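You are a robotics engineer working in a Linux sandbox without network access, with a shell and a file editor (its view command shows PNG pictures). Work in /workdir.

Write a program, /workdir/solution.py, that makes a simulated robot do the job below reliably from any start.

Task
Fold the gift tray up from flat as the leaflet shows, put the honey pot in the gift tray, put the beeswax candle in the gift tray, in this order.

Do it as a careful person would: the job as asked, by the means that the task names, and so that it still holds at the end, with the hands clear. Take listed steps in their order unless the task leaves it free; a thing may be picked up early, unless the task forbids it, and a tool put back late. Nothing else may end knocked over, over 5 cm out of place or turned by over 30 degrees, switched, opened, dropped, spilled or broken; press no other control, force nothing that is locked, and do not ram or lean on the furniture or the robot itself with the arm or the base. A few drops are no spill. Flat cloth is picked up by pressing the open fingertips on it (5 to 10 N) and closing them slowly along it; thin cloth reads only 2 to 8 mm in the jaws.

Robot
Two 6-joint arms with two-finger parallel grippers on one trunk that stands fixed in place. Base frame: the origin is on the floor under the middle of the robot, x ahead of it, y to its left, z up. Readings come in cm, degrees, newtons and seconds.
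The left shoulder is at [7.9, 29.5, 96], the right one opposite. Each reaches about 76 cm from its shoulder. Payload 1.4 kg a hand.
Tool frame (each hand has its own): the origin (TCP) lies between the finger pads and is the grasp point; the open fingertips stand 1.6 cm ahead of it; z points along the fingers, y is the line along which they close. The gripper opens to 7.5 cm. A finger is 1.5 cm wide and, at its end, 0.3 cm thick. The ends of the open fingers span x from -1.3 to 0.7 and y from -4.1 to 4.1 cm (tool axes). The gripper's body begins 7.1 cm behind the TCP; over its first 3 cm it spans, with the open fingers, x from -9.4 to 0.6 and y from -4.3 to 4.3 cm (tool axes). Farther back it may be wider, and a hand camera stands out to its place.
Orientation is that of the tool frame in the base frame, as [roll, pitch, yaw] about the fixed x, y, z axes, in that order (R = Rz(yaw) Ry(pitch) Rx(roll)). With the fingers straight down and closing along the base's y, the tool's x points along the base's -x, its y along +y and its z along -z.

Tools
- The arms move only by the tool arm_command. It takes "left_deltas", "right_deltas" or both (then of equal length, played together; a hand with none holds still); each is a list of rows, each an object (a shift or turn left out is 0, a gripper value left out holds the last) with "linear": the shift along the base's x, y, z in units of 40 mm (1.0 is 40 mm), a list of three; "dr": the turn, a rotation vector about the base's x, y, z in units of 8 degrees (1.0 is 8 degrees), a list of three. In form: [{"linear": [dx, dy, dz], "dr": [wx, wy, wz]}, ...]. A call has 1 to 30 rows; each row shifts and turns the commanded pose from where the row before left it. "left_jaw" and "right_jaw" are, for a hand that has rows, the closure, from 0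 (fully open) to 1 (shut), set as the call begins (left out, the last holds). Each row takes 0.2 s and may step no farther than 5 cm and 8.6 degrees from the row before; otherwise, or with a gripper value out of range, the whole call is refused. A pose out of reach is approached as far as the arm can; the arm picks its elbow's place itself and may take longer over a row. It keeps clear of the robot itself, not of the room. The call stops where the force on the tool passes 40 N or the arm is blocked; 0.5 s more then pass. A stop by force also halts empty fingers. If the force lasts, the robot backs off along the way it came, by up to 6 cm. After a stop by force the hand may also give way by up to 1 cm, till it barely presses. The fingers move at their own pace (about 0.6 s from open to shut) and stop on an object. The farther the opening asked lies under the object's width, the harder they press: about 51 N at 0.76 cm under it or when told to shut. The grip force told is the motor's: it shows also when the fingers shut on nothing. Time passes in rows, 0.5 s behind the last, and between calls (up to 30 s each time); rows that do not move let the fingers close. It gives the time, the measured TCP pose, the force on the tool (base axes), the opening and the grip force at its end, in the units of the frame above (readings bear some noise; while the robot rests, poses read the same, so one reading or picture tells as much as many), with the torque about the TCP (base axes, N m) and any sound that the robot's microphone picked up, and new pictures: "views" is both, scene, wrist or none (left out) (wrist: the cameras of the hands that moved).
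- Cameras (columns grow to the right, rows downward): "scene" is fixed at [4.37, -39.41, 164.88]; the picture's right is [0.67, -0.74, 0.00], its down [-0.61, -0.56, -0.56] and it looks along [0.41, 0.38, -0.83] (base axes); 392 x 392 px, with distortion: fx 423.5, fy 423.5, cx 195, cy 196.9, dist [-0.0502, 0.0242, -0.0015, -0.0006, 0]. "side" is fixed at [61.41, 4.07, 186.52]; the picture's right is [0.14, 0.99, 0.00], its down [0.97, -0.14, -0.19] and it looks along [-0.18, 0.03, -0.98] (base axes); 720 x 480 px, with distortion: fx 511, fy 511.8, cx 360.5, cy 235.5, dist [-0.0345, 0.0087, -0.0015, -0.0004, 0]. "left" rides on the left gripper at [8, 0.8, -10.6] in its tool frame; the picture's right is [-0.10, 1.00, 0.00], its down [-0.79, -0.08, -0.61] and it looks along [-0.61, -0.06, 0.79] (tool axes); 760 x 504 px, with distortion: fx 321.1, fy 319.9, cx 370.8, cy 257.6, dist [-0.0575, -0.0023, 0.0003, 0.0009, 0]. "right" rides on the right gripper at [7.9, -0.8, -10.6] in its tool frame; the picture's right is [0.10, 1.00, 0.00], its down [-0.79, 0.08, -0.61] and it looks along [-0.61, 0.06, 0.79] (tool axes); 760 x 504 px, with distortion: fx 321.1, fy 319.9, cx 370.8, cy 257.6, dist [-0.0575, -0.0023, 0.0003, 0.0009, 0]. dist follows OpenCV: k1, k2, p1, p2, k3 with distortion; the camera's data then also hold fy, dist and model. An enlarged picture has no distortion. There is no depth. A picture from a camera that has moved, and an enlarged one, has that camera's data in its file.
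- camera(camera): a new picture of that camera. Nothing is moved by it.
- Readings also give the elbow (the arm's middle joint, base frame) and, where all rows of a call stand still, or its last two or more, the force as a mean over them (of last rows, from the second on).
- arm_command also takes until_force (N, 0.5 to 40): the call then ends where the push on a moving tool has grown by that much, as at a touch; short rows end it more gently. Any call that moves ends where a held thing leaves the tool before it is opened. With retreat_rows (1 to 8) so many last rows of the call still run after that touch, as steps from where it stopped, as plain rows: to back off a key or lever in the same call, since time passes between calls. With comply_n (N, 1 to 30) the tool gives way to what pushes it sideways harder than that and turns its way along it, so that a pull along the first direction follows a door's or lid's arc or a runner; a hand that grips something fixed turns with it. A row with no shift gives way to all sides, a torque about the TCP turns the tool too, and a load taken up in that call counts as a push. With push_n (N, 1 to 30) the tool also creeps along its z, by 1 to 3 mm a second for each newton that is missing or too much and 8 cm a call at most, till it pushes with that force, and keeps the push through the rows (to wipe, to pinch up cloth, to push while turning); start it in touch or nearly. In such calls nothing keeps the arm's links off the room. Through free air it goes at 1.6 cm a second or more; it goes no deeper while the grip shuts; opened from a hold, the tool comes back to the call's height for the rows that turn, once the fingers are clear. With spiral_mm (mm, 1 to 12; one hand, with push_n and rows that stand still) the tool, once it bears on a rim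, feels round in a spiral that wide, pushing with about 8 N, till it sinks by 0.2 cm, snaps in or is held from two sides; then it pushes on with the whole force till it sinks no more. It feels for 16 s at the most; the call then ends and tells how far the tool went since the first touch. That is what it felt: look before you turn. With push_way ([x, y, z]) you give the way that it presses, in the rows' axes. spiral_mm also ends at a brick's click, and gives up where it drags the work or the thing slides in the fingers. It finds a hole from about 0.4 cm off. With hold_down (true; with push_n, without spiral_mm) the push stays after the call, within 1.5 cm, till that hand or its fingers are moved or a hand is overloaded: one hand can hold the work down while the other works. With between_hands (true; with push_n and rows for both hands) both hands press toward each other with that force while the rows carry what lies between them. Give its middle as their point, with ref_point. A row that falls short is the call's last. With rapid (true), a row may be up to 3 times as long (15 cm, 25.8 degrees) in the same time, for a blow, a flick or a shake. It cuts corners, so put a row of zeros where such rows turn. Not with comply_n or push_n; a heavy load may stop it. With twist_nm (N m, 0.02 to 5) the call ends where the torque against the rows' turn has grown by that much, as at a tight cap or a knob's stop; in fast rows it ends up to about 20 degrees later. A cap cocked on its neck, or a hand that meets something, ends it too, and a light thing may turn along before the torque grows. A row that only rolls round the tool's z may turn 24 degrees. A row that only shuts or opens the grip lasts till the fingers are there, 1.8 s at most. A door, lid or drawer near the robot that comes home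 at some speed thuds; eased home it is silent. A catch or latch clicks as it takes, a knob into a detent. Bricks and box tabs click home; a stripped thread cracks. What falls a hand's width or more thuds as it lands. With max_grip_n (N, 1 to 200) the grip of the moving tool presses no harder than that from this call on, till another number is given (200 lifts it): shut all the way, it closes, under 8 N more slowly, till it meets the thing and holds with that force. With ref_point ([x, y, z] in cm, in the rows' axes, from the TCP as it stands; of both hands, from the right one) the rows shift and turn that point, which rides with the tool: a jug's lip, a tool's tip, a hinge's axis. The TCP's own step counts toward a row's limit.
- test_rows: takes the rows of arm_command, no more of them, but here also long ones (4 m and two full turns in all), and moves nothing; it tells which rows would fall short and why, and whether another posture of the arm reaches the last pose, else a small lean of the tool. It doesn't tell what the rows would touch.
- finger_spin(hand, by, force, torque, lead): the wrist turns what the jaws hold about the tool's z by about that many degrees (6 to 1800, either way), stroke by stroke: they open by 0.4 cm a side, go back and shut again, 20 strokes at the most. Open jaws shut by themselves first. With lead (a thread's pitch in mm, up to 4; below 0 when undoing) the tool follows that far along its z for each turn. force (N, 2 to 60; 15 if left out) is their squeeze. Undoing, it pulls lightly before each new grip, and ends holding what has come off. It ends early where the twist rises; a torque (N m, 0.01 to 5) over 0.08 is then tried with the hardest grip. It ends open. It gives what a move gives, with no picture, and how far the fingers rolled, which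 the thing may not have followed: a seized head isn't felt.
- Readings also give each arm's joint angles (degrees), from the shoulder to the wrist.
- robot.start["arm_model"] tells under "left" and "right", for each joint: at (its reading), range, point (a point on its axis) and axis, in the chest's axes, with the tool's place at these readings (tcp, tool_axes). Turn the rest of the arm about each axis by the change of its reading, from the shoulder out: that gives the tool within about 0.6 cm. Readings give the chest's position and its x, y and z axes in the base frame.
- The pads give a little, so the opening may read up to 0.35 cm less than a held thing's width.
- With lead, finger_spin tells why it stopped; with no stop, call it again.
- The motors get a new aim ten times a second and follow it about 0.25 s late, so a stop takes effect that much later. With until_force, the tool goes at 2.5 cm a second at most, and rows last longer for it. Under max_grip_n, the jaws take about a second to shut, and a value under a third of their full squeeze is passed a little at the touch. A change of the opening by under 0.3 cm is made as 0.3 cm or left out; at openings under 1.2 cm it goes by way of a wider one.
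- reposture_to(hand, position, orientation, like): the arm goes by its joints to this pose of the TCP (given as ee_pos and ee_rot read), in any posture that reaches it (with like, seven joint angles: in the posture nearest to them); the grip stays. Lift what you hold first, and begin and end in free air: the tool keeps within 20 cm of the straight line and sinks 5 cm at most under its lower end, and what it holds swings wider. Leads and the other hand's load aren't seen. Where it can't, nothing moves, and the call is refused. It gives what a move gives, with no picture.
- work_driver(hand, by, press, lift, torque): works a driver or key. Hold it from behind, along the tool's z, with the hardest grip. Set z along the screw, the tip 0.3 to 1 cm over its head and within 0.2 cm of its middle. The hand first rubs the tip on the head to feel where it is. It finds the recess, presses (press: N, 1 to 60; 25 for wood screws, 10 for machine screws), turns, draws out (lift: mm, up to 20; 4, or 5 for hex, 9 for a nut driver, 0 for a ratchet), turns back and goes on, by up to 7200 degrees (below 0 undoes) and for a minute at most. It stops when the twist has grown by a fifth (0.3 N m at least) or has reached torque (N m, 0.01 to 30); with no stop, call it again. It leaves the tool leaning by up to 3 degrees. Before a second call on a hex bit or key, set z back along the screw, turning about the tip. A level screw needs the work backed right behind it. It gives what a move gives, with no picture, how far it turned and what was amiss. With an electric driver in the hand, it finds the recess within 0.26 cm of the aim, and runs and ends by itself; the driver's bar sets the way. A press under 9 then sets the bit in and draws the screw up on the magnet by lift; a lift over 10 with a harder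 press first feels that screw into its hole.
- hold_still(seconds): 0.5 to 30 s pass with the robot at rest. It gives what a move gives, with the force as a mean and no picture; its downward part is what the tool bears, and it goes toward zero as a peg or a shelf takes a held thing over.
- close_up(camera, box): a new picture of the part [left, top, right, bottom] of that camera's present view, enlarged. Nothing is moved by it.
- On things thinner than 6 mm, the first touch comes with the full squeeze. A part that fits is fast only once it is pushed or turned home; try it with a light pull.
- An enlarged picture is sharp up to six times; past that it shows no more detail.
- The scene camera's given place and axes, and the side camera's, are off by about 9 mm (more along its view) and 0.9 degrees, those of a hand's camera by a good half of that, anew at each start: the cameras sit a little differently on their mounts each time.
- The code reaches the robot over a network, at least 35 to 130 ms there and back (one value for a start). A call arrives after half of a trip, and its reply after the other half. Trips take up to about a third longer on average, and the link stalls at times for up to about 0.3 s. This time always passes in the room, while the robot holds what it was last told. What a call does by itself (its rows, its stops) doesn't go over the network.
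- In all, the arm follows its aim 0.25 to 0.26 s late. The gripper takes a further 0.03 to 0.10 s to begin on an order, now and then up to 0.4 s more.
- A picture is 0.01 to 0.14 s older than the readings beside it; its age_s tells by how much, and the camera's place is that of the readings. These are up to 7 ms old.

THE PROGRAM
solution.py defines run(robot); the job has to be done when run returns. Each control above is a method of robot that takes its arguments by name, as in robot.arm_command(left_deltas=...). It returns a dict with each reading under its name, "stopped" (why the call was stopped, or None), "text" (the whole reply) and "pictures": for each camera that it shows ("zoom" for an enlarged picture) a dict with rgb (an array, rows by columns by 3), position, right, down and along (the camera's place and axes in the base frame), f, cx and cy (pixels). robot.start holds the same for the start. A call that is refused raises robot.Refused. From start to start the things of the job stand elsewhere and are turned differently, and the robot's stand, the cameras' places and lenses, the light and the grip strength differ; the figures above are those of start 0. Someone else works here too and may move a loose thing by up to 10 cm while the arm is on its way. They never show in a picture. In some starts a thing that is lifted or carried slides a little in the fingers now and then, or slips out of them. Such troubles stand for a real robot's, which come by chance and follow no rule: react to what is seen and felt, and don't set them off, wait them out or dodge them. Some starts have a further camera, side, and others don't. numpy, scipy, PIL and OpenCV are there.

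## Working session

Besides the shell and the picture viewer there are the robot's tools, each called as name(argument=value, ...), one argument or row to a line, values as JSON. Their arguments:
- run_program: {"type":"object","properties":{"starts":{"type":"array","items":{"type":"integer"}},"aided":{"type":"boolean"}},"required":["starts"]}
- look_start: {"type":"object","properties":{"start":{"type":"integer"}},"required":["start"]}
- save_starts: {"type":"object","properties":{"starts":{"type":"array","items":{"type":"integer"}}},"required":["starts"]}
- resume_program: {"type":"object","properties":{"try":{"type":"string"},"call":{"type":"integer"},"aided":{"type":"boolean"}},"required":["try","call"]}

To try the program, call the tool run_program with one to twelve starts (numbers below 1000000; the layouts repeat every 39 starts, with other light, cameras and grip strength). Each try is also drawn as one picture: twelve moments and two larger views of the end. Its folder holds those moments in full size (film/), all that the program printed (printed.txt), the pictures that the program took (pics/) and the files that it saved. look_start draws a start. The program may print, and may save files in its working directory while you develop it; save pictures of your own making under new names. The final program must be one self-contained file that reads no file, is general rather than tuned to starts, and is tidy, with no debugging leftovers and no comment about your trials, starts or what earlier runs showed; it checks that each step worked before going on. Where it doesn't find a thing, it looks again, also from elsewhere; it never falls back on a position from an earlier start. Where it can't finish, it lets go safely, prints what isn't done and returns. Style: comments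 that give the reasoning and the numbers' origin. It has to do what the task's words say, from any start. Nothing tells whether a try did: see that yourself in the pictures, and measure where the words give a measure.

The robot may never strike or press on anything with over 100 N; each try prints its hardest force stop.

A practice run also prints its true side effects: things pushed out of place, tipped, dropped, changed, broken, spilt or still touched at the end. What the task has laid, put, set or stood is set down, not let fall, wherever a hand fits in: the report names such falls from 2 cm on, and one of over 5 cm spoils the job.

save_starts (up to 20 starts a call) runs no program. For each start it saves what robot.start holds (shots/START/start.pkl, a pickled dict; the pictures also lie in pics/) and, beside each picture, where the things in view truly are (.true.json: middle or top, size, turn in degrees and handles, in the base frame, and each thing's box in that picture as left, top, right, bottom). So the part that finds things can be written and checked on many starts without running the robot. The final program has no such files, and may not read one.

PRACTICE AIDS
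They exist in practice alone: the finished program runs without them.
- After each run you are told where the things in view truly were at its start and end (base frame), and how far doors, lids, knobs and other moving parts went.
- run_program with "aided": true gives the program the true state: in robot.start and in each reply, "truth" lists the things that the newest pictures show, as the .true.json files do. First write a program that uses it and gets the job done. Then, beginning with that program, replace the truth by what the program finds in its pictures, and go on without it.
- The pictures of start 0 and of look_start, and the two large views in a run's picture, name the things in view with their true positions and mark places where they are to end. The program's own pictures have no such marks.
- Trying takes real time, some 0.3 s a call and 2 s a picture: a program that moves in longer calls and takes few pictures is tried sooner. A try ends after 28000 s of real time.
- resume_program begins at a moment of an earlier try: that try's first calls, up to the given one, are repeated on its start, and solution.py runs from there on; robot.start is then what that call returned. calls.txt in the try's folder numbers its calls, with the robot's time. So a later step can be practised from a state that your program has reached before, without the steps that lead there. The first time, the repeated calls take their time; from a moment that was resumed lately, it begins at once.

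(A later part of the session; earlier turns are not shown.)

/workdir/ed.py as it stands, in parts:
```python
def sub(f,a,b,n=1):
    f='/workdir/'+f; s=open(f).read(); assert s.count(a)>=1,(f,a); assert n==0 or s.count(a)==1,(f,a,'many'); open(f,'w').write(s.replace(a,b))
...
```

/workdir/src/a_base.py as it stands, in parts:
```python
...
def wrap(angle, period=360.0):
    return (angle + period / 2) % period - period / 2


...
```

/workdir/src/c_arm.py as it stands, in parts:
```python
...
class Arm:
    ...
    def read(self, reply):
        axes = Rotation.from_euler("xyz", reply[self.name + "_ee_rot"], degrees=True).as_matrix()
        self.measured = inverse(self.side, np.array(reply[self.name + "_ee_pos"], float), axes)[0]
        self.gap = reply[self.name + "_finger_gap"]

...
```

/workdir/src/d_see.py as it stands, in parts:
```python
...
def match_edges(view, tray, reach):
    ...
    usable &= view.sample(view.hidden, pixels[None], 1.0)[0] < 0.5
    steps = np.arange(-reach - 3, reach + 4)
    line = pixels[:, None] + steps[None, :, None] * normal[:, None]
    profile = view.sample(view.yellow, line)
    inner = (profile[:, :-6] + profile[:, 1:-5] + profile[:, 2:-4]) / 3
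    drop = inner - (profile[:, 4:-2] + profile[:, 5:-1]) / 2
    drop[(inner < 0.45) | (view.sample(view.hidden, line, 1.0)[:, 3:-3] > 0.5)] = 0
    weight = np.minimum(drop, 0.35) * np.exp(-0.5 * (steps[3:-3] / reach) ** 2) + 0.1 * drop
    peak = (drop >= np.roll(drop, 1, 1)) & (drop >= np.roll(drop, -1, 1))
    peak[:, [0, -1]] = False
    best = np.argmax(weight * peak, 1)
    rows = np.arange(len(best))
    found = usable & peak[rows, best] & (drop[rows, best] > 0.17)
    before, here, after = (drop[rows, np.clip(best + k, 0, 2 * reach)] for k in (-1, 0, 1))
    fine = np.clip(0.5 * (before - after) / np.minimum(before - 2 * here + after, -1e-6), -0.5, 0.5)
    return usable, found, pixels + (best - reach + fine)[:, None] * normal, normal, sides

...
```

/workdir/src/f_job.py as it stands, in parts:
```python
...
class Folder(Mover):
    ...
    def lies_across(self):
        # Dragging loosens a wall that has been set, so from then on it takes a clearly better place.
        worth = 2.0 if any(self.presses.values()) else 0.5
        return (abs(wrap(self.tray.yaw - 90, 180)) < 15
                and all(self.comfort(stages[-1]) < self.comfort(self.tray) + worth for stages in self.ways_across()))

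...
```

```bash
cd /workdir && sed -n 144,369p src/d_see.py; cat ed.py; cat mk.py
```

```text
def find_fingertips(views, guesses):
    """The two open fingertips: the top of what stays dark in all of one hand's pictures, near each guess."""
    bright = cv2.GaussianBlur(np.max([view.rgb.max(2) for view in views], 0).astype(np.float32), (0, 0), 0.6)
    tips = []
    for left, top in guesses.astype(int) - 45:
        patch = cv2.resize(bright[top:top + 130, left:left + 90], None, fx=3, fy=3)
        dark = cv2.morphologyEx((patch < np.percentile(patch, [8, 70]).mean()).astype(np.uint8),
                                cv2.MORPH_OPEN, np.ones((7, 7)))
        labels = ndimage.label(dark)[0]
        rows, columns = np.nonzero(labels == np.bincount(labels[-1], minlength=2)[1:].argmax() + 1)
        if len(rows) == 0 or rows.min() == 0:
            return None
        tips.append([left + (columns[rows < rows.min() + 6].mean() - 1) / 3, top + (rows.min() - 1) / 3])
    return np.array(tips)


def find_table_edge(views, tray):
    """x of the table's front edge: the longest straight step from dark to pale wood on this side of the tray."""
    xs, ys = np.arange(5, tray.middle[0] - 2, 0.1), np.arange(-30, 30, 0.5)
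    best = (0.0, None)
    for slope in np.arange(-0.06, 0.061, 0.01):
        grid = np.stack(np.broadcast_arrays(xs[:, None] + slope * ys, ys, TABLE), -1)
        support = np.zeros(len(xs) - 6)
        for view in views:
            pixels = view.project(grid)
            blue = view.sample(view.rgb[..., 2].astype(np.float32), pixels, np.nan)
            yellow = view.sample(view.yellow, pixels) > 0.55
            wood = np.percentile(view.rgb[..., 2], 80)
            step = np.clip((blue[6:] - blue[:-6]) / wood, 0, 0.6) * (blue[6:] > 0.5 * wood)
            support += np.nansum(step * ~yellow[:-6], 1)
        support = ndimage.gaussian_filter1d(support, 2.0)
        best = max(best, (support.max(), xs[3 + support.argmax()]), key=lambda pair: pair[0])
    # A full step of 0.6 along 12 cm is the least that counts.
    return best[1] if best[0] > 0.6 * 24 else None


# Radius against height of the two things, as measured in pictures. Where the pot turns its pale
# label to the camera, only the part above the label is coloured, so that is a second outline.
SHAPES = {"honey pot": np.array([[[2.55, 0.1], [2.6, 4.9], [2.55, 6.5]], [[2.6, 4.0], [2.6, 4.9], [2.55, 6.5]]]),
          "beeswax candle": np.array([[[2.2, 0.1], [2.3, 1.0], [2.15, 2.0], [1.8, 3.0], [1.25, 4.0], [0.5, 4.7]]])}


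def against_table(view, tray):
    """What sets a thing off from the table, namely its deep colour, and where the tray does not spoil that."""
    red, _, blue = cv2.split(view.rgb.astype(np.float32))
    usable = 1 - view.hidden
    for corners in tray.outlines():
        if ((corners - view.position) @ view.axes[2]).min() > 1:
            hull = cv2.convexHull(view.project(corners).astype(np.int32))
            cv2.polylines(cv2.fillConvexPoly(usable, hull, 0), [hull], True, 0, 9)
    return np.clip(((red - blue) / (red + blue + 16) - 0.3) / 0.3, 0, 1), usable


def against_tray(view, tray):
    """In the tray a thing stands out only by being lighter than the shaded card, as seen through the opening."""
    opening = view.project([tray.at(7.5 * e, 5 * s, END_HEIGHT) for e, s in ((1, 1), (1, -1), (-1, -1), (-1, 1))])
    usable = cv2.fillConvexPoly(np.zeros_like(view.hidden), opening.astype(np.int32), 1) * (1 - view.hidden)
    return np.log(cv2.GaussianBlur(view.rgb[..., 0].astype(np.float32), (0, 0), 0.7) + 16), usable


def outline_score(view, shapes, feet, offset, image, usable):
    """For each foot point, how much higher an image is just inside the thing's outline than outside."""
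    ray = feet + 3 * UP - view.position
    level = np.cross(ray, UP)
    rising = np.cross(level, ray)
    around = np.arange(0, 360, 12)[:, None, None]
    normal = cos(around) * level / length(level)[:, None] + sin(around) * rising / length(rising)[:, None]
    flat = length(normal[..., :2])[..., None] + 1e-6
    scores = []
    for shape in shapes:
        radius, height = shape[(flat * shape[:, 0] + normal[..., 2:] * shape[:, 1]).argmax(-1)].transpose(2, 0, 1)
        rim = feet + radius[..., None] * normal * [1, 1, 0] / flat + height[..., None] * UP
        inside, outside = view.project(rim - offset * normal), view.project(rim + offset * normal)
        seen = view.sample(usable, inside) * view.sample(usable, outside)
        scores.append((seen * (view.sample(image, inside) - view.sample(image, outside))).mean(0))
    return np.mean(scores, 0)


def orangeness(view, foot):
    """How far the reddest part of what stands there leans to red: honey is above 0.2, wax and card below."""
    points = foot + np.mgrid[-1.5:1.6:0.5, -1.5:1.6:0.5, 0.5:4.6:0.5].reshape(3, -1).T
    red, green, blue = view.sample(view.rgb.astype(np.float32), view.project(points)[None])[0].T
    deep = (red - blue) / (red + blue + 16) > 0.5
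    return np.percentile(((red - green) / (red + green + 1))[deep], 85) if deep.sum() > 60 else np.nan


def find_thing(name, views, tray, low, high, alone=False):
    """The foot of a thing that stands between two corners on the table, or None.

    Unless it is known to be alone there, its colour has to tell it from the other thing.
    """
    shape = SHAPES[name]
    feet = np.mgrid[low[0]:high[0], low[1]:high[1], TABLE:TABLE + 1].reshape(3, -1).T
    images = {view: against_table(view, tray) for view in views}
    scores = np.array([outline_score(view, shape, feet, 0.8, *images[view]) for view in views])
    # The leaflet's yellow drawings stand off the table, so no two views agree on a place for them.
    total = scores.sum(0)
    for _ in range(6):
        best = total.argmax()
        if scores[:, best].max() > 0.35:
            clear = [view for view, score in zip(views, scores[:, best]) if score > 0.6 * scores[:, best].max()]
            # From straight above the pot shows only its lid, so one picture of the honey is enough.
            hues = [hue for hue in (orangeness(view, feet[best]) for view in clear) if not np.isnan(hue)]
            if alone or hues and (max(hues) > 0.2) == (name == "honey pot"):
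                near = feet[best] + np.mgrid[-1.5:1.55:0.1, -1.5:1.55:0.1, 0:1].reshape(3, -1).T
                return near[sum(outline_score(view, shape, near, 0.25, *images[view]) for view in clear).argmax()]
        total[length(feet - feet[best]) < 6] = -1
    return None


def find_in_tray(name, views, tray, near):
    """The foot of a thing that stands in the tray within 3 cm of a point, or None."""
    feet = np.array([tray.at(u, v, CARD) for u, v in np.mgrid[-5.5:5.6:0.3, -2.7:2.8:0.3].reshape(2, -1).T])
    scores = sum(outline_score(view, SHAPES[name], feet, 0.35, *against_tray(view, tray)) for view in views)
    scores = scores * (length((feet - near)[:, :2]) < 3) / len(views)
    # The empty tray's own shading scores up to 0.1, a thing 0.15 and more.
    return feet[scores.argmax()] if scores.max() > 0.125 else None


class Tracker:
    """A Kalman filter over both arms' calibration and the tray, fed with the card's edges in hand pictures.

    The hands truly lie some degrees and millimetres from their readings. Constant joint offsets,
    a shift of the arm and the camera's seat explain that to about 1 mm and 0.4 degrees.
    """

    ARM_SPREAD = np.r_[[0.5] * 3, [0.4] * 3, [1.0, 1.0, 1.0, 1.5, 1.5, 2.0], [0.7] * 3]
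    # The corner of each open finger that its camera sees as the tip, in tool axes from the TCP.
    FINGERTIPS = np.array([[0.72, -3.92, 1.55], [0.72, 3.92, 1.55]])

    def __init__(self, arms):
        self.arms = arms
        self.tray = Tray(np.r_[42.0, 0.0, TABLE, np.zeros(3 + len(HINGES))])
        self.spread = np.diag(np.r_[self.ARM_SPREAD, self.ARM_SPREAD, np.full(len(self.tray.state), 0.2)] ** 2)
        self.doubt(10, 30)

    def reset(self, index, spread):
        self.spread[index, :] = self.spread[:, index] = 0
        self.spread[index, index] = spread ** 2

    def doubt(self, shift, yaw, lean=0.0, folds=None):
        """Says how far off the tray's state may be now that it was handled; without lean it lies on the table."""
        for k, spread in enumerate([shift, shift, shift if lean else 0.03, lean + 0.15, lean + 0.15, yaw]):
            self.reset(30 + k, spread)
        for hinge, spread in (folds or {}).items():
            self.reset(36 + HINGES.index(hinge), spread)

    def part(self, arm):
        return slice(0, 15) if arm is self.arms[0] else slice(15, 30)

    @property
    def state(self):
        return np.r_[self.arms[0].error, self.arms[1].error, self.tray.state]

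    def store(self, state, spread):
        for arm in self.arms:
            arm.error = state[self.part(arm)].copy()
        self.tray.state[:] = state[30:48]
        self.spread = spread[:48, :48].copy()

    def seat_camera(self, arm, views):
        """Finds how the camera sits on its hand from where it sees the open fingertips."""
        view, state = views[0], self.state

        def tips(x):
            arm.place_camera(view, Pose(TIP, np.eye(3)), x[self.part(arm)])
            return view.project(self.FINGERTIPS).ravel()

        joints, guess = arm.joints_in(view), tips(state)
        slope = np.array([tips(state + step) - guess for step in 0.01 * np.eye(48)]).T / 0.01
        arm.place_camera(view, arm.true_pose(joints, np.zeros(15)), np.zeros(15))
        seen = find_fingertips(views, guess.reshape(2, 2))
        if seen is None:
            return False
        miss = seen.ravel() - guess
        weight = np.linalg.inv(slope @ self.spread @ slope.T + 1.5 ** 2 * np.eye(4))
        if miss @ weight @ miss > 25:
            return False
        gain = self.spread @ slope.T @ weight
        self.store(state + gain @ miss, self.spread - gain @ slope @ self.spread)
        return True

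    def fit(self, arm, view, joints, span=1.5, yaw_span=6.0, loaded=False):
        """Corrects the state from one picture and the camera's pose in it. Returns how well it fits; 0 if not."""
        # The last six numbers are this one picture's unexplained hand pose, which grows under load.
        wobble = np.repeat([0.4, 1.2] if loaded else [0.12, 0.4], 3)
        prior = np.r_[self.state, np.zeros(6)]
        spread = np.diag(np.r_[np.zeros(48), wobble ** 2])
        spread[:48, :48] = self.spread
        precision = np.linalg.inv(spread)

        def model(x):
            hand = arm.true_pose(joints, x[self.part(arm)])
            arm.place_camera(view, hand.turned(x[51:], hand.point).moved(x[48:51]), x[self.part(arm)])
            return Tray(x[30:48])

        def misses(x):
            points = edge_points(model(x), sides)[0][found]
            return np.einsum("ni,ni->n", view.project(points) - pixels[found], normals[found])

        state = prior.copy()
        tray = model(state)
        if span > 3:
            tray = search([view], tray, span, 1.5, yaw_span, 5.0)
        state[30:48] = search([view], tray, min(span, 2.0), 0.5, min(yaw_span, 6.0), 2.0).state
        free = np.r_[np.arange(48)[self.part(arm)], 30:54]
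        for reach in (16, 16, 10, 6, 4):
            usable, found, pixels, normals, sides = match_edges(view, model(state), reach)
            if found.sum() < 25:
                break
            miss, slope = misses(state), np.zeros((found.sum(), len(state)))
            slope[:, free] = np.array([misses(state + step) - miss for step in 0.01 * np.eye(54)[free]]).T / 0.01
            start, left = state, miss
            for _ in range(4):
                weighted = slope.T / (reach / 3) ** 2 / (1 + (4 * left / reach) ** 2)
                spread = np.linalg.inv(precision + weighted @ slope)
                state = prior + spread @ weighted @ (slope @ (start - prior) - miss)
                left = miss + slope @ (state - start)
        usable, found, *_ = match_edges(view, model(state), 3)
        # A right fit finds 70 to 90 % of the edges and lies within a few spreads of what was expected.
        surprise = (state - prior) @ precision @ (state - prior)
        if found.sum() < max(25, 0.55 * usable.sum()) or surprise > 70:
            model(prior)
            return 0
        self.store(state, spread)
        return found.sum() - usable.sum() / 2
def sub(f,a,b,n=1):
    f='/workdir/'+f; s=open(f).read(); assert s.count(a)>=1,(f,a); assert n==0 or s.count(a)==1,(f,a,'many'); open(f,'w').write(s.replace(a,b))
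def between(f,a,b,new):
    f='/workdir/'+f; s=open(f).read(); i=s.index(a); j=s.index(b,i) if b else len(s); open(f,'w').write(s[:i]+new+s[j:])
import sys,glob,pickle,base64,zlib
# mk.py final | mk.py K1 [run K0]: builds solution.py
s=''.join(open(f).read() for f in sorted(glob.glob('src/*.py')))
if sys.argv[1]!='final':
    state,k0,n0='',0,0
    if len(sys.argv)>2:
        d=glob.glob(f'runs/{sys.argv[2]}*')[0]; k0=int(sys.argv[3]); b=open(f'{d}/state{k0}.pkl','rb').read(); n0=pickle.loads(b)[0]
        state=base64.b64encode(zlib.compress(b)).decode(); print('resume',d[5:],'call',n0)
    s+=open('dev/truth.py').read()+f'STATE={state!r}\nK0={k0}\nK1={sys.argv[1]}\nN0={n0}\n'+open('dev/hook.py').read()
import os
if os.environ.get("X"): s+=open("dev/"+os.environ["X"]+".py").read()
open('solution.py','w').write(s); compile(s,'solution.py','exec')
```

```bash
cd /workdir && cp -r src src_v6 && python3 - <<'E'
exec(open('/workdir/ed.py').read())
sub('src/d_see.py',"""    peak = (drop >= np.roll(drop, 1, 1))""","""    # Beyond the cut face of a wall seen edge-on comes the wall's foot, so there the first drop counts.
    weight[thin] = (drop[thin] > 0.17) * (2 * reach + 1 - np.arange(2 * reach + 1))
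    peak = (drop >= np.roll(drop, 1, 1))""")
sub('src/f_job.py',"""        worth = 2.0 if any(self.presses.values()) else 0.5
        return (abs(wrap(self.tray.yaw - 90, 180)) < 15
""","""        worth, askew = (2.0, 15) if any(self.presses.values()) else (0.5, 10)
        return (abs(wrap(self.tray.yaw - 90, 180)) < askew
""")
E
cat dev/hook.py; cat sum.sh; cat dry.sh; python3 mk.py 45
```

```text
# ======== development hook
import pickle,time,traceback,base64,zlib
from PIL import Image
OUT=open('out.txt','w'); LOG=[]
def say(*a): print(*a,file=OUT,flush=True)
class Proxy:
    def __init__(s,robot): s._r=robot; s.start=robot.start; s.Refused=robot.Refused; s.n=N0; s.truth=robot.start.get('truth'); s.clock=robot.start.get('clock',0); s.log('start',{},robot.start)
    def log(s,name,kw,r):
        d={k:v for k,v in r.items() if k!='pictures'}
        d['cams']={c:{a:b for a,b in p.items() if a!='rgb'} for c,p in r.get('pictures',{}).items()}
        for c,p in r.get('pictures',{}).items(): Image.fromarray(p['rgb']).save(f'p{s.n:03d}_{c}.png',compress_level=1)
        d['call']=name; d['kw']=kw; d['n']=s.n; s.last=r
        if r.get('pictures') and 'truth' in r: s.truth=r['truth']
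        s.clock=r.get('clock',s.clock); LOG.append(d)
        with open('log.pkl','ab') as f: pickle.dump(d,f)
    def __getattr__(s,name):
        def f(**kw):
            try: r=getattr(s._r,name)(**kw)
            except s.Refused as e: say('REFUSED',name,e); raise
            s.n+=1; s.log(name,kw,r)
            if name=='test_rows' and 'short' in r['text']: say('   test',r['text'][:5],r['text'][r['text'].find('('):][:70])
            x=[f'{k}={v}' for k,v in r.items() if ('reach' in k or 'heard' in k or k=='stopped') and v]
            if x: say('   !!',s.n,x)
            return r
        return f
def st(t):
    f=lambda k:'/'.join('%d'%round(t[h]) if t[h]==t[h] else '?' for h in HINGES if h[0] in k)
    s=t.state; return (f'({s[0]:.1f},{s[1]:.1f},{s[2]-74:.1f}) l{np.round(s[3])+0:.0f},{np.round(s[4])+0:.0f} y{s[5]:.1f} W{f("wall")} E{f("ear")} O{f(("outer","top","inner"))}').replace(' E0/0/0/0','').replace(' O0/0/0/0/0/0','').replace(' l0,0','').replace(' W0/0','')
QUAL=[0]; _me=match_edges
def match_edges(*a):
    r=_me(*a); QUAL[0]=(r[0].sum(),r[1].sum(),0); return r
def install(job):
    P=job.robot; fit0=Tracker.fit; move0=Mover.move; choose0=Mover.choose
    def fit(self,arm,view,joints,*a,**k):
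        pre=pickle.dumps(([x.__dict__ for x in self.arms],self.tray.state,self.spread,arm.name,joints,a,k,{x:y for x,y in view.__dict__.items() if np.size(y)<20}))
        ok=fit0(self,arm,view,joints,*a,**k); fit.n+=1; self.quality=QUAL[0]
        open(f'f{fit.n:03d}.pkl','wb').write(pre); Image.fromarray(view.rgb).save(f'f{fit.n:03d}.png',compress_level=1)
        Image.fromarray(draw(view,self.tray)).save(f'o{fit.n:03d}.jpg',quality=85)
        T=st(true_tray(P.truth,self.tray)) if P.truth else ''
        say(f'{P.n} fit{fit.n}',arm.name[0],'ok' if ok else 'BAD','%d/%d m%.0f'%(self.quality[1],self.quality[0],self.quality[2]),st(self.tray),*(['| T',T] if T!=fit.T else [])); fit.T=T
        return ok
    fit.n=0; fit.T=''; Tracker.fit=fit
    def move(self,paths,*a,**k):
        try: return move0(self,paths,*a,**k)
        finally:
            who=traceback.extract_stack(limit=6); who=[w for w in who[:-1] if w.name not in('go','grip','travel','pinch','nudge')][-1]
            for arm in {**paths,**(k.get('gaps') or {})}:
                e=inverse(arm.side,*arm.sent)[0]-arm.measured
                say(f'{P.n} t{P.clock:.0f} {who.name}:{who.lineno}',arm.name[0],','.join('%.1f'%x for x in arm.aim.point-[0,0,74]),'off',','.join('%.1f'%x for x in arm.pose.point-arm.aim.point),'%.0f°'%length(turn_vector(arm.pose.axes@arm.aim.axes.T)),'gap',arm.gap,*(['%.0fN'%P.last[arm.name+'_finger_force']] if arm.gap>0.5 and P.last.get(arm.name+'_finger_force',0)>1 else []),*(['F',np.round(arm.force)] if arm.force.any() else []))
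                with open('lag.pkl','ab') as f: pickle.dump((arm.name,arm.planned,arm.way,e,arm.force,k.get('pace',1),k.get('rest',0),who.name,who.lineno),f)
    Mover.move=move
    def choose(self,options,what,*a,**k):
        options=list(options); r=choose0(self,options,what,*a,**k); sc=[o[0] for o in options if o[1] is r[0]]
        say('   choose',what,len(options),'best %.1f took %.1f'%(max(o[0] for o in options),sc[0]),[x for x in r[1:] if isinstance(x,(tuple,int,float))],*[f'{arm.name[0]} cam{angle_of(*p[-1].axes[:2,0]):.0f} tilt{np.degrees(np.arccos(-p[-1].axes[2,2])):.0f} way{angle_of(*p[-1].axes[:2,2]):.0f}' for arm,p in r[0].items()]); return r
    Mover.choose=choose
    notice0=Mover.notice
    def notice(self,*a,**k):
        t=time.time(); r=notice0(self,*a,**k); T={t['name']:t.get('centre') for t in P.truth or []}
        say('   notice',*[f"{n[0]}{'' if n in r else '?'} {f[:2]} T{T.get(n)}" for n,f in self.things.items()],'%.1fs'%(time.time()-t)); return r
    Mover.notice=notice
    def peek(self,arm):
        self.robot.camera(camera=self.other(arm).name)
        ends=[self.tray.local(arm.pose.point+k*arm.gap/2*arm.pose.axes[:,1]) for k in (1,-1)]
        say('   peek',P.n,'tips',*['%.1f,%.1f,%.1f'%tuple(x) for x in sorted(ends,key=lambda x:abs(x[0]))],st(true_tray(P.truth,self.tray)).replace('nan','?') if P.truth else '')
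    Mover.peek=peek
def checkpoint(job,k):
    d={a:b for a,b in job.__dict__.items() if a!='robot'}
    open(f'state{k}.pkl','wb').write(pickle.dumps((job.robot.n,flat(d)))); say(f'=== step {k} call {job.robot.n} t{job.robot.clock:.0f}')
def flat(d):
    T=d['tracker']; r={k:v for k,v in d.items() if k not in('arms','tracker','tray')}
    return dict(rest=r,arms=[a.__dict__ for a in d['arms']],tray=T.tray.state,spread=T.spread)
def run(robot):
    P=Proxy(robot)
    if STATE:
        s=pickle.loads(zlib.decompress(base64.b64decode(STATE)))[1]; job=Job.__new__(Job); job.robot=P; job.__dict__.update(presses={1:0,-1:0},tries=collections.Counter(),clicked=set(),placed={},variety=1.0,dice=np.random.default_rng(0),outcomes=[{}]); job.arms=[Arm.__new__(Arm) for _ in range(2)]
        for a,d in zip(job.arms,s['arms']): a.__dict__.update(d)
        job.tracker=Tracker(job.arms); job.tray=job.tracker.tray; job.tray.state[:]=s['tray']; job.tracker.spread=s['spread']; job.__dict__.update(s['rest']); job.placed=job.placed or {}
    else: job=Job(P)
    install(job)
    attempt0=Job.attempt; count=[K0]
    class Done(Exception): pass
    def attempt(self,action,*args):
        rev=action.__name__=='review'
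        if not rev:
            checkpoint(job,count[0])
            if count[0]>=K1: raise Done
            count[0]+=1; tag=[x for x in args if isinstance(x,(int,str))]; say('>>>',action.__name__,tag)
        def f(*a):
            try: action(*a)
            except Failed as e:
                w=[x for x in traceback.extract_tb(e.__traceback__) if x.name not in('f','move','go','nudge','grip')]
                say('FAILED',e,*[f'{x.name}:{x.lineno}' for x in w]); raise
        f.__name__=action.__name__
        r=attempt0(self,f,*args)
        if rev and r or job.edge is None: say('<<<',st(job.tray),'| T',st(true_tray(P.truth,job.tray)) if P.truth else '','edge %.1f'%(job.edge or 0))
        return r
    Job.attempt=attempt
    try: job.work(); checkpoint(job,count[0]); print('finished after',count[0],'steps'); say('FINISHED')
    except Done: print('reached step',count[0])
    except Exception as e:
        say(traceback.format_exc()); print('GAVE UP in step',count[0]-1,e)
#!/bin/bash
# sum.sh run [start]: one line for each step
for d in /workdir/runs/$1_start${2:-*}; do echo "## ${d##*/}"; python3 - $d <<'P'
import sys,re
line=''
for l in open(sys.argv[1]+'/out.txt'):
    l=l.rstrip()
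    if l.startswith('==='): p=l.split(); k=f'{p[2]}@{p[4]}'
    elif l.startswith('>>>'): line=k+' '+re.sub(r"[\[\]',]",'',l[4:])
    elif l.startswith('FAILED'): line+=' **'+l[7:130]+'**'
    elif '!!' in l: line+=' click' if 'click' in l else ' (left)' if 'left the tool' in l else ' ['+l.split('[',1)[1][1:60]+']'
    elif l.startswith('<<<'):
        e,t=l[4:].split('| T'); t=t.split('edge')[0]
        E=re.findall(r'[WEO][-\d/?]+',e); T=re.findall(r'[WEO][-\d/?]+',t)
        kind={'first_wall':'W','second_wall':'W','set_wall':'WE','fold_ear':'E','raise_end':'EO','roll_end':'WO','turn_across':'W'}.get(line.split()[1],'')
        pos=re.sub(r',-?0\.[01]\)',')',e.split(' W')[0].split(' E')[0].split(' O')[0]) if line.split()[1] in('slide','turn_across','survey','roll_end') else ''
        print(line,pos,*[x for x in E if x[0] in kind],*(['|']+[x for x in T if x[0] in kind] if kind else [])); line=''
    elif l.startswith('FINISHED'): print(l)
    elif re.match(r'[\w<>.]+(Error|Failed|Slipped)',l): print(line,l[:200]); line=''
P
done
#!/bin/bash
cd /workdir; python3 dev/dry.py ${1:-30} $(seq 0 2 38) > /tmp/a & python3 dev/dry.py ${1:-30} $(seq 1 2 37) > /tmp/b; wait; cat /tmp/a /tmp/b | sort -n | sed -E 's/no posture was found to//; s/, (.)[a-z]* / \1/g' | cut -c1-200
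```

```bash
cd /workdir && timeout 560 ./dry.sh 60 2>&1 | tail -45
```

```text
0 e29 (36,6) ok | slide 2.4 s2.9 s2.2 t3.4 d4.6 d6.2 p2.3 p2.4 f1.3 f0.7 f2.0 f0.9 r1.6 r1.6 r0.8 r0.5 p2.6 p1.9 | 571s cpu 18s
1 e22 (37,0) ok | slide 3.2 s3.2 s2.2 t3.5 d4.8 d6.4 p2.2 p2.3 f1.9 f0.7 f2.0 f0.9 r1.6 r1.6 r0.8 r0.5 p2.7 p1.9 | 573s cpu 18s
2 e14 (37,2) ok | slide 3.7 s3.4 s1.7 t1.7 d4.8 d6.4 p2.2 p0.3 f1.9 f0.7 f2.0 f0.9 r1.6 r1.6 r0.8 r0.5 p2.6 p1.9 | 575s cpu 19s
3 e22 (37,0) ok | slide 3.6 s3.2 s2.2 t3.5 d4.8 d6.4 p2.2 p2.3 f1.9 f0.7 f2.0 f0.9 r1.6 r1.6 r0.8 r0.5 p2.7 p1.9 | 571s cpu 19s
4 e23 (37,0) ok | slide 3.5 s3.2 s2.2 t3.5 d4.8 d6.4 p2.2 p2.3 f1.6 f0.7 f2.0 f0.9 r1.6 r1.6 r0.8 r0.5 p2.7 p1.9 | 572s cpu 18s
5 e19 (37,4) ok | slide 3.6 s3.4 s2.2 t0.8 d4.7 d6.3 p2.2 p2.3 f1.9 f0.7 f2.0 f0.9 r1.6 r1.6 r0.8 r0.5 p2.7 p1.9 | 575s cpu 18s
6 e32 (39,0) ok | slide 3.0 s3.0 s2.2 t3.5 d4.7 d6.3 p2.2 p2.3 f1.9 f0.7 f2.0 f0.9 r1.6 r1.6 r0.8 r0.5 p2.4 p1.9 | 575s cpu 18s
7 e23 (33,0) ok | slide 3.8 s2.8 s2.2 t3.5 d4.7 d6.2 p2.3 p2.3 f1.3 f0.7 f2.0 f0.9 r1.6 r1.6 r0.8 r0.5 p2.7 p1.9 | 571s cpu 19s
8 e28 (37,0) ok | slide 2.8 s2.2 t3.5 d4.8 d6.4 p2.2 p2.3 f1.9 f0.7 f2.0 f0.9 r1.6 r1.6 r0.8 r0.5 p2.7 p1.9 | 559s cpu 17s
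9 e24 (37,0) ok | slide 3.3 s3.1 s2.2 t3.5 d4.8 d6.4 p2.2 p2.3 f1.9 f0.7 f2.0 f0.9 r1.6 r1.6 r0.8 r0.5 p2.7 p1.9 | 572s cpu 18s
10 e28 (37,0) ok | slide 3.1 s2.2 t3.5 d4.8 d6.4 p2.2 p2.3 f1.9 f0.7 f2.0 f0.9 r1.6 r1.6 r0.8 r0.5 p2.7 p1.9 | 559s cpu 17s
11 e27 (37,0) ok | slide 3.3 s2.8 s2.2 t3.5 d4.8 d6.4 p2.2 p2.3 f1.9 f0.7 f2.0 f0.9 r1.6 r1.6 r0.8 r0.5 p2.7 p1.9 | 575s cpu 18s
12 e27 (37,0) ok | slide 3.7 s3.1 s2.2 t3.5 d4.8 d6.4 p2.2 p2.3 f1.9 f0.7 f2.0 f0.9 r1.6 r1.6 r0.8 r0.5 p2.7 p1.9 | 574s cpu 19s
13 e28 (36,4) ok | slide 1.8 s2.2 t3.4 d5.4 d6.3 p2.5 p1.9 f0.7 f1.0 f0.7 f1.1 r1.6 r1.6 r0.8 r0.6 p2.6 p1.9 | 559s cpu 18s
14 e21 (33,4) ok | slide 3.2 s3.4 s2.2 t2.8 d4.6 d6.2 p2.3 p2.3 f1.4 f0.7 f2.0 f0.9 r1.6 r1.6 r0.8 r0.5 p2.6 p1.9 | 572s cpu 19s
15 e29 (37,0) ok | slide 2.9 s2.6 s2.2 t3.5 d4.8 d6.4 p2.2 p2.3 f1.9 f0.7 f2.0 f0.9 r1.6 r1.6 r0.8 r0.5 p2.6 p1.9 | 576s cpu 19s
16 e18 (37,4) ok | slide 3.6 s3.4 s2.2 t0.8 d4.7 d6.3 p2.2 p2.1 f1.7 f0.7 f2.0 f0.9 r1.6 r1.6 r0.8 r0.5 p2.7 p1.9 | 572s cpu 19s
17 e28 (37,2) ok | slide 3.4 s3.0 s2.2 t3.4 d4.8 d6.4 p2.2 p2.3 f1.3 f0.7 f2.0 f0.9 r1.6 r1.6 r0.8 r0.5 p2.7 p1.9 | 574s cpu 19s
18 e33 (40,0) ok | slide 3.0 s2.9 s2.2 t3.5 d4.7 d6.3 p2.6 p2.3 f1.9 f0.7 f2.0 f0.9 r1.6 r1.6 r0.8 r0.5 p2.7 p1.9 | 583s cpu 18s
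19 e17 (37,0) ok | slide 3.3 s2.2 t3.5 d4.8 d6.4 p2.2 p2.1 f1.9 f0.7 f2.0 f0.9 r1.6 r1.6 r0.8 r0.5 p2.7 p1.9 | 556s cpu 18s
20 e22 (37,0) ok | slide 3.1 s3.0 s2.2 t3.5 d4.8 d6.4 p2.2 p2.3 f1.4 f0.7 f2.0 f0.9 r1.6 r1.6 r0.8 r0.5 p2.7 p1.9 | 576s cpu 18s
21 e23 (37,0) ok | slide 3.6 s3.2 s2.2 t3.5 d4.8 d6.4 p2.2 p2.3 f1.9 f0.7 f2.0 f0.9 r1.6 r1.6 r0.8 r0.5 p2.7 p1.9 | 572s cpu 18s
22 e24 (37,0) ok | slide 3.7 s3.0 s2.2 t3.5 d4.8 d6.4 p2.2 p2.3 f1.9 f0.7 f2.0 f0.9 r1.6 r1.6 r0.8 r0.5 p2.7 p1.9 | 572s cpu 17s
23 e16 (37,2) ok | slide 3.7 s3.4 s2.2 t3.2 d4.8 d6.4 p2.2 p2.1 f1.4 f0.7 f2.0 f0.9 r1.6 r1.6 r0.8 r0.5 p2.7 p1.9 | 576s cpu 17s
24 e34 (40,0) ok | slide 3.2 s3.1 s2.2 t3.4 d4.7 d6.3 p2.6 p2.3 f1.9 f0.7 f2.0 f0.9 r1.6 r1.6 r0.8 r0.5 p2.4 p1.9 | 575s cpu 16s
25 e17 (37,0) ok | slide 3.4 s3.4 s2.2 t2.7 d4.8 d6.4 p2.2 p2.1 f1.9 f0.7 f2.0 f0.9 r1.6 r1.6 r0.8 r0.5 p2.7 p1.9 | 572s cpu 17s
26 e19 (37,2) ok | slide 3.7 s3.4 s2.2 t1.8 d4.8 d6.4 p2.2 p2.3 f1.9 f0.7 f2.0 f0.9 r1.6 r1.6 r0.8 r0.5 p2.7 p1.9 | 577s cpu 19s
27 e24 (33,2) ok | slide 3.6 s2.6 s2.2 t2.9 d5.5 p2.3 p2.3 f1.3 f0.7 f2.0 f0.9 r1.6 r1.6 r0.8 r0.5 p2.7 p1.9 | 557s cpu 18s
28 e32 (40,4) ok | slide 2.4 s2.9 s2.2 t3.4 d5.3 d6.2 p2.5 p1.4 f0.7 f1.1 f0.7 f1.1 r1.6 r1.5 r0.8 r0.6 p2.4 p1.9 | 576s cpu 18s
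29 e34 (41,0) ok | slide 3.2 s3.0 s2.2 t3.4 d4.7 d6.2 p2.6 p2.2 f1.9 f0.7 f2.0 f0.9 r1.6 r1.6 r0.8 r0.5 p2.7 p1.9 | 574s cpu 18s
30 e28 (37,0) ok | slide 3.3 s3.0 s2.2 t3.5 d4.8 d6.4 p2.2 p2.3 f1.9 f0.7 f2.0 f0.9 r1.6 r1.6 r0.8 r0.5 p2.7 p1.9 | 579s cpu 18s
31 e34 (40,0) ok | slide 2.8 s3.1 s2.2 t3.5 d4.7 d6.3 p2.6 p2.3 f1.9 f0.7 f2.1 f0.9 r1.6 r1.6 r0.8 r0.6 p2.7 p1.9 | 575s cpu 17s
32 e24 (37,0) ok | slide 3.7 s2.9 s2.2 t3.5 d4.8 d6.4 p2.2 p2.3 f1.9 f0.7 f2.0 f0.9 r1.6 r1.6 r0.8 r0.5 p2.7 p1.9 | 576s cpu 18s
33 e25 (37,2) ok | slide 3.7 s2.8 s2.2 t3.5 d4.8 d6.4 p2.2 p2.3 f1.4 f0.7 f2.0 f0.9 r1.6 r1.6 r0.8 r0.5 p2.7 p1.9 | 578s cpu 18s
34 e33 (40,0) ok | slide 3.0 s2.8 s2.2 t3.5 d4.7 d6.3 p2.6 p2.3 f1.9 f0.7 f2.0 f0.9 r1.6 r1.6 r0.8 r0.5 p2.7 p1.9 | 580s cpu 18s
35 e28 (37,0) ok | slide 3.2 s3.2 s2.2 t3.5 d4.8 d6.4 p2.2 p2.3 f1.9 f0.7 f2.0 f0.9 r1.6 r1.6 r0.8 r0.5 p2.7 p1.9 | 575s cpu 18s
36 e22 (37,0) ok | slide 2.9 s3.4 s2.8 s2.2 t3.5 d4.8 d6.4 p2.2 p2.3 f1.9 f0.7 f2.0 f0.9 r1.6 r1.6 r0.8 r0.5 p2.7 p1.9 | 591s cpu 19s
37 e28 (37,0) ok | slide 3.2 s2.6 s2.2 t3.5 d4.8 d6.4 p2.2 p2.3 f1.9 f0.7 f2.0 f0.9 r1.6 r1.6 r0.8 r0.5 p2.7 p1.9 | 577s cpu 18s
38 e28 (37,0) ok | slide 2.7 s2.2 t3.5 d4.8 d6.4 p2.2 p2.3 f1.9 f0.7 f2.0 f0.9 r1.6 r1.6 r0.8 r0.5 p2.7 p1.9 | 559s cpu 17s
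```

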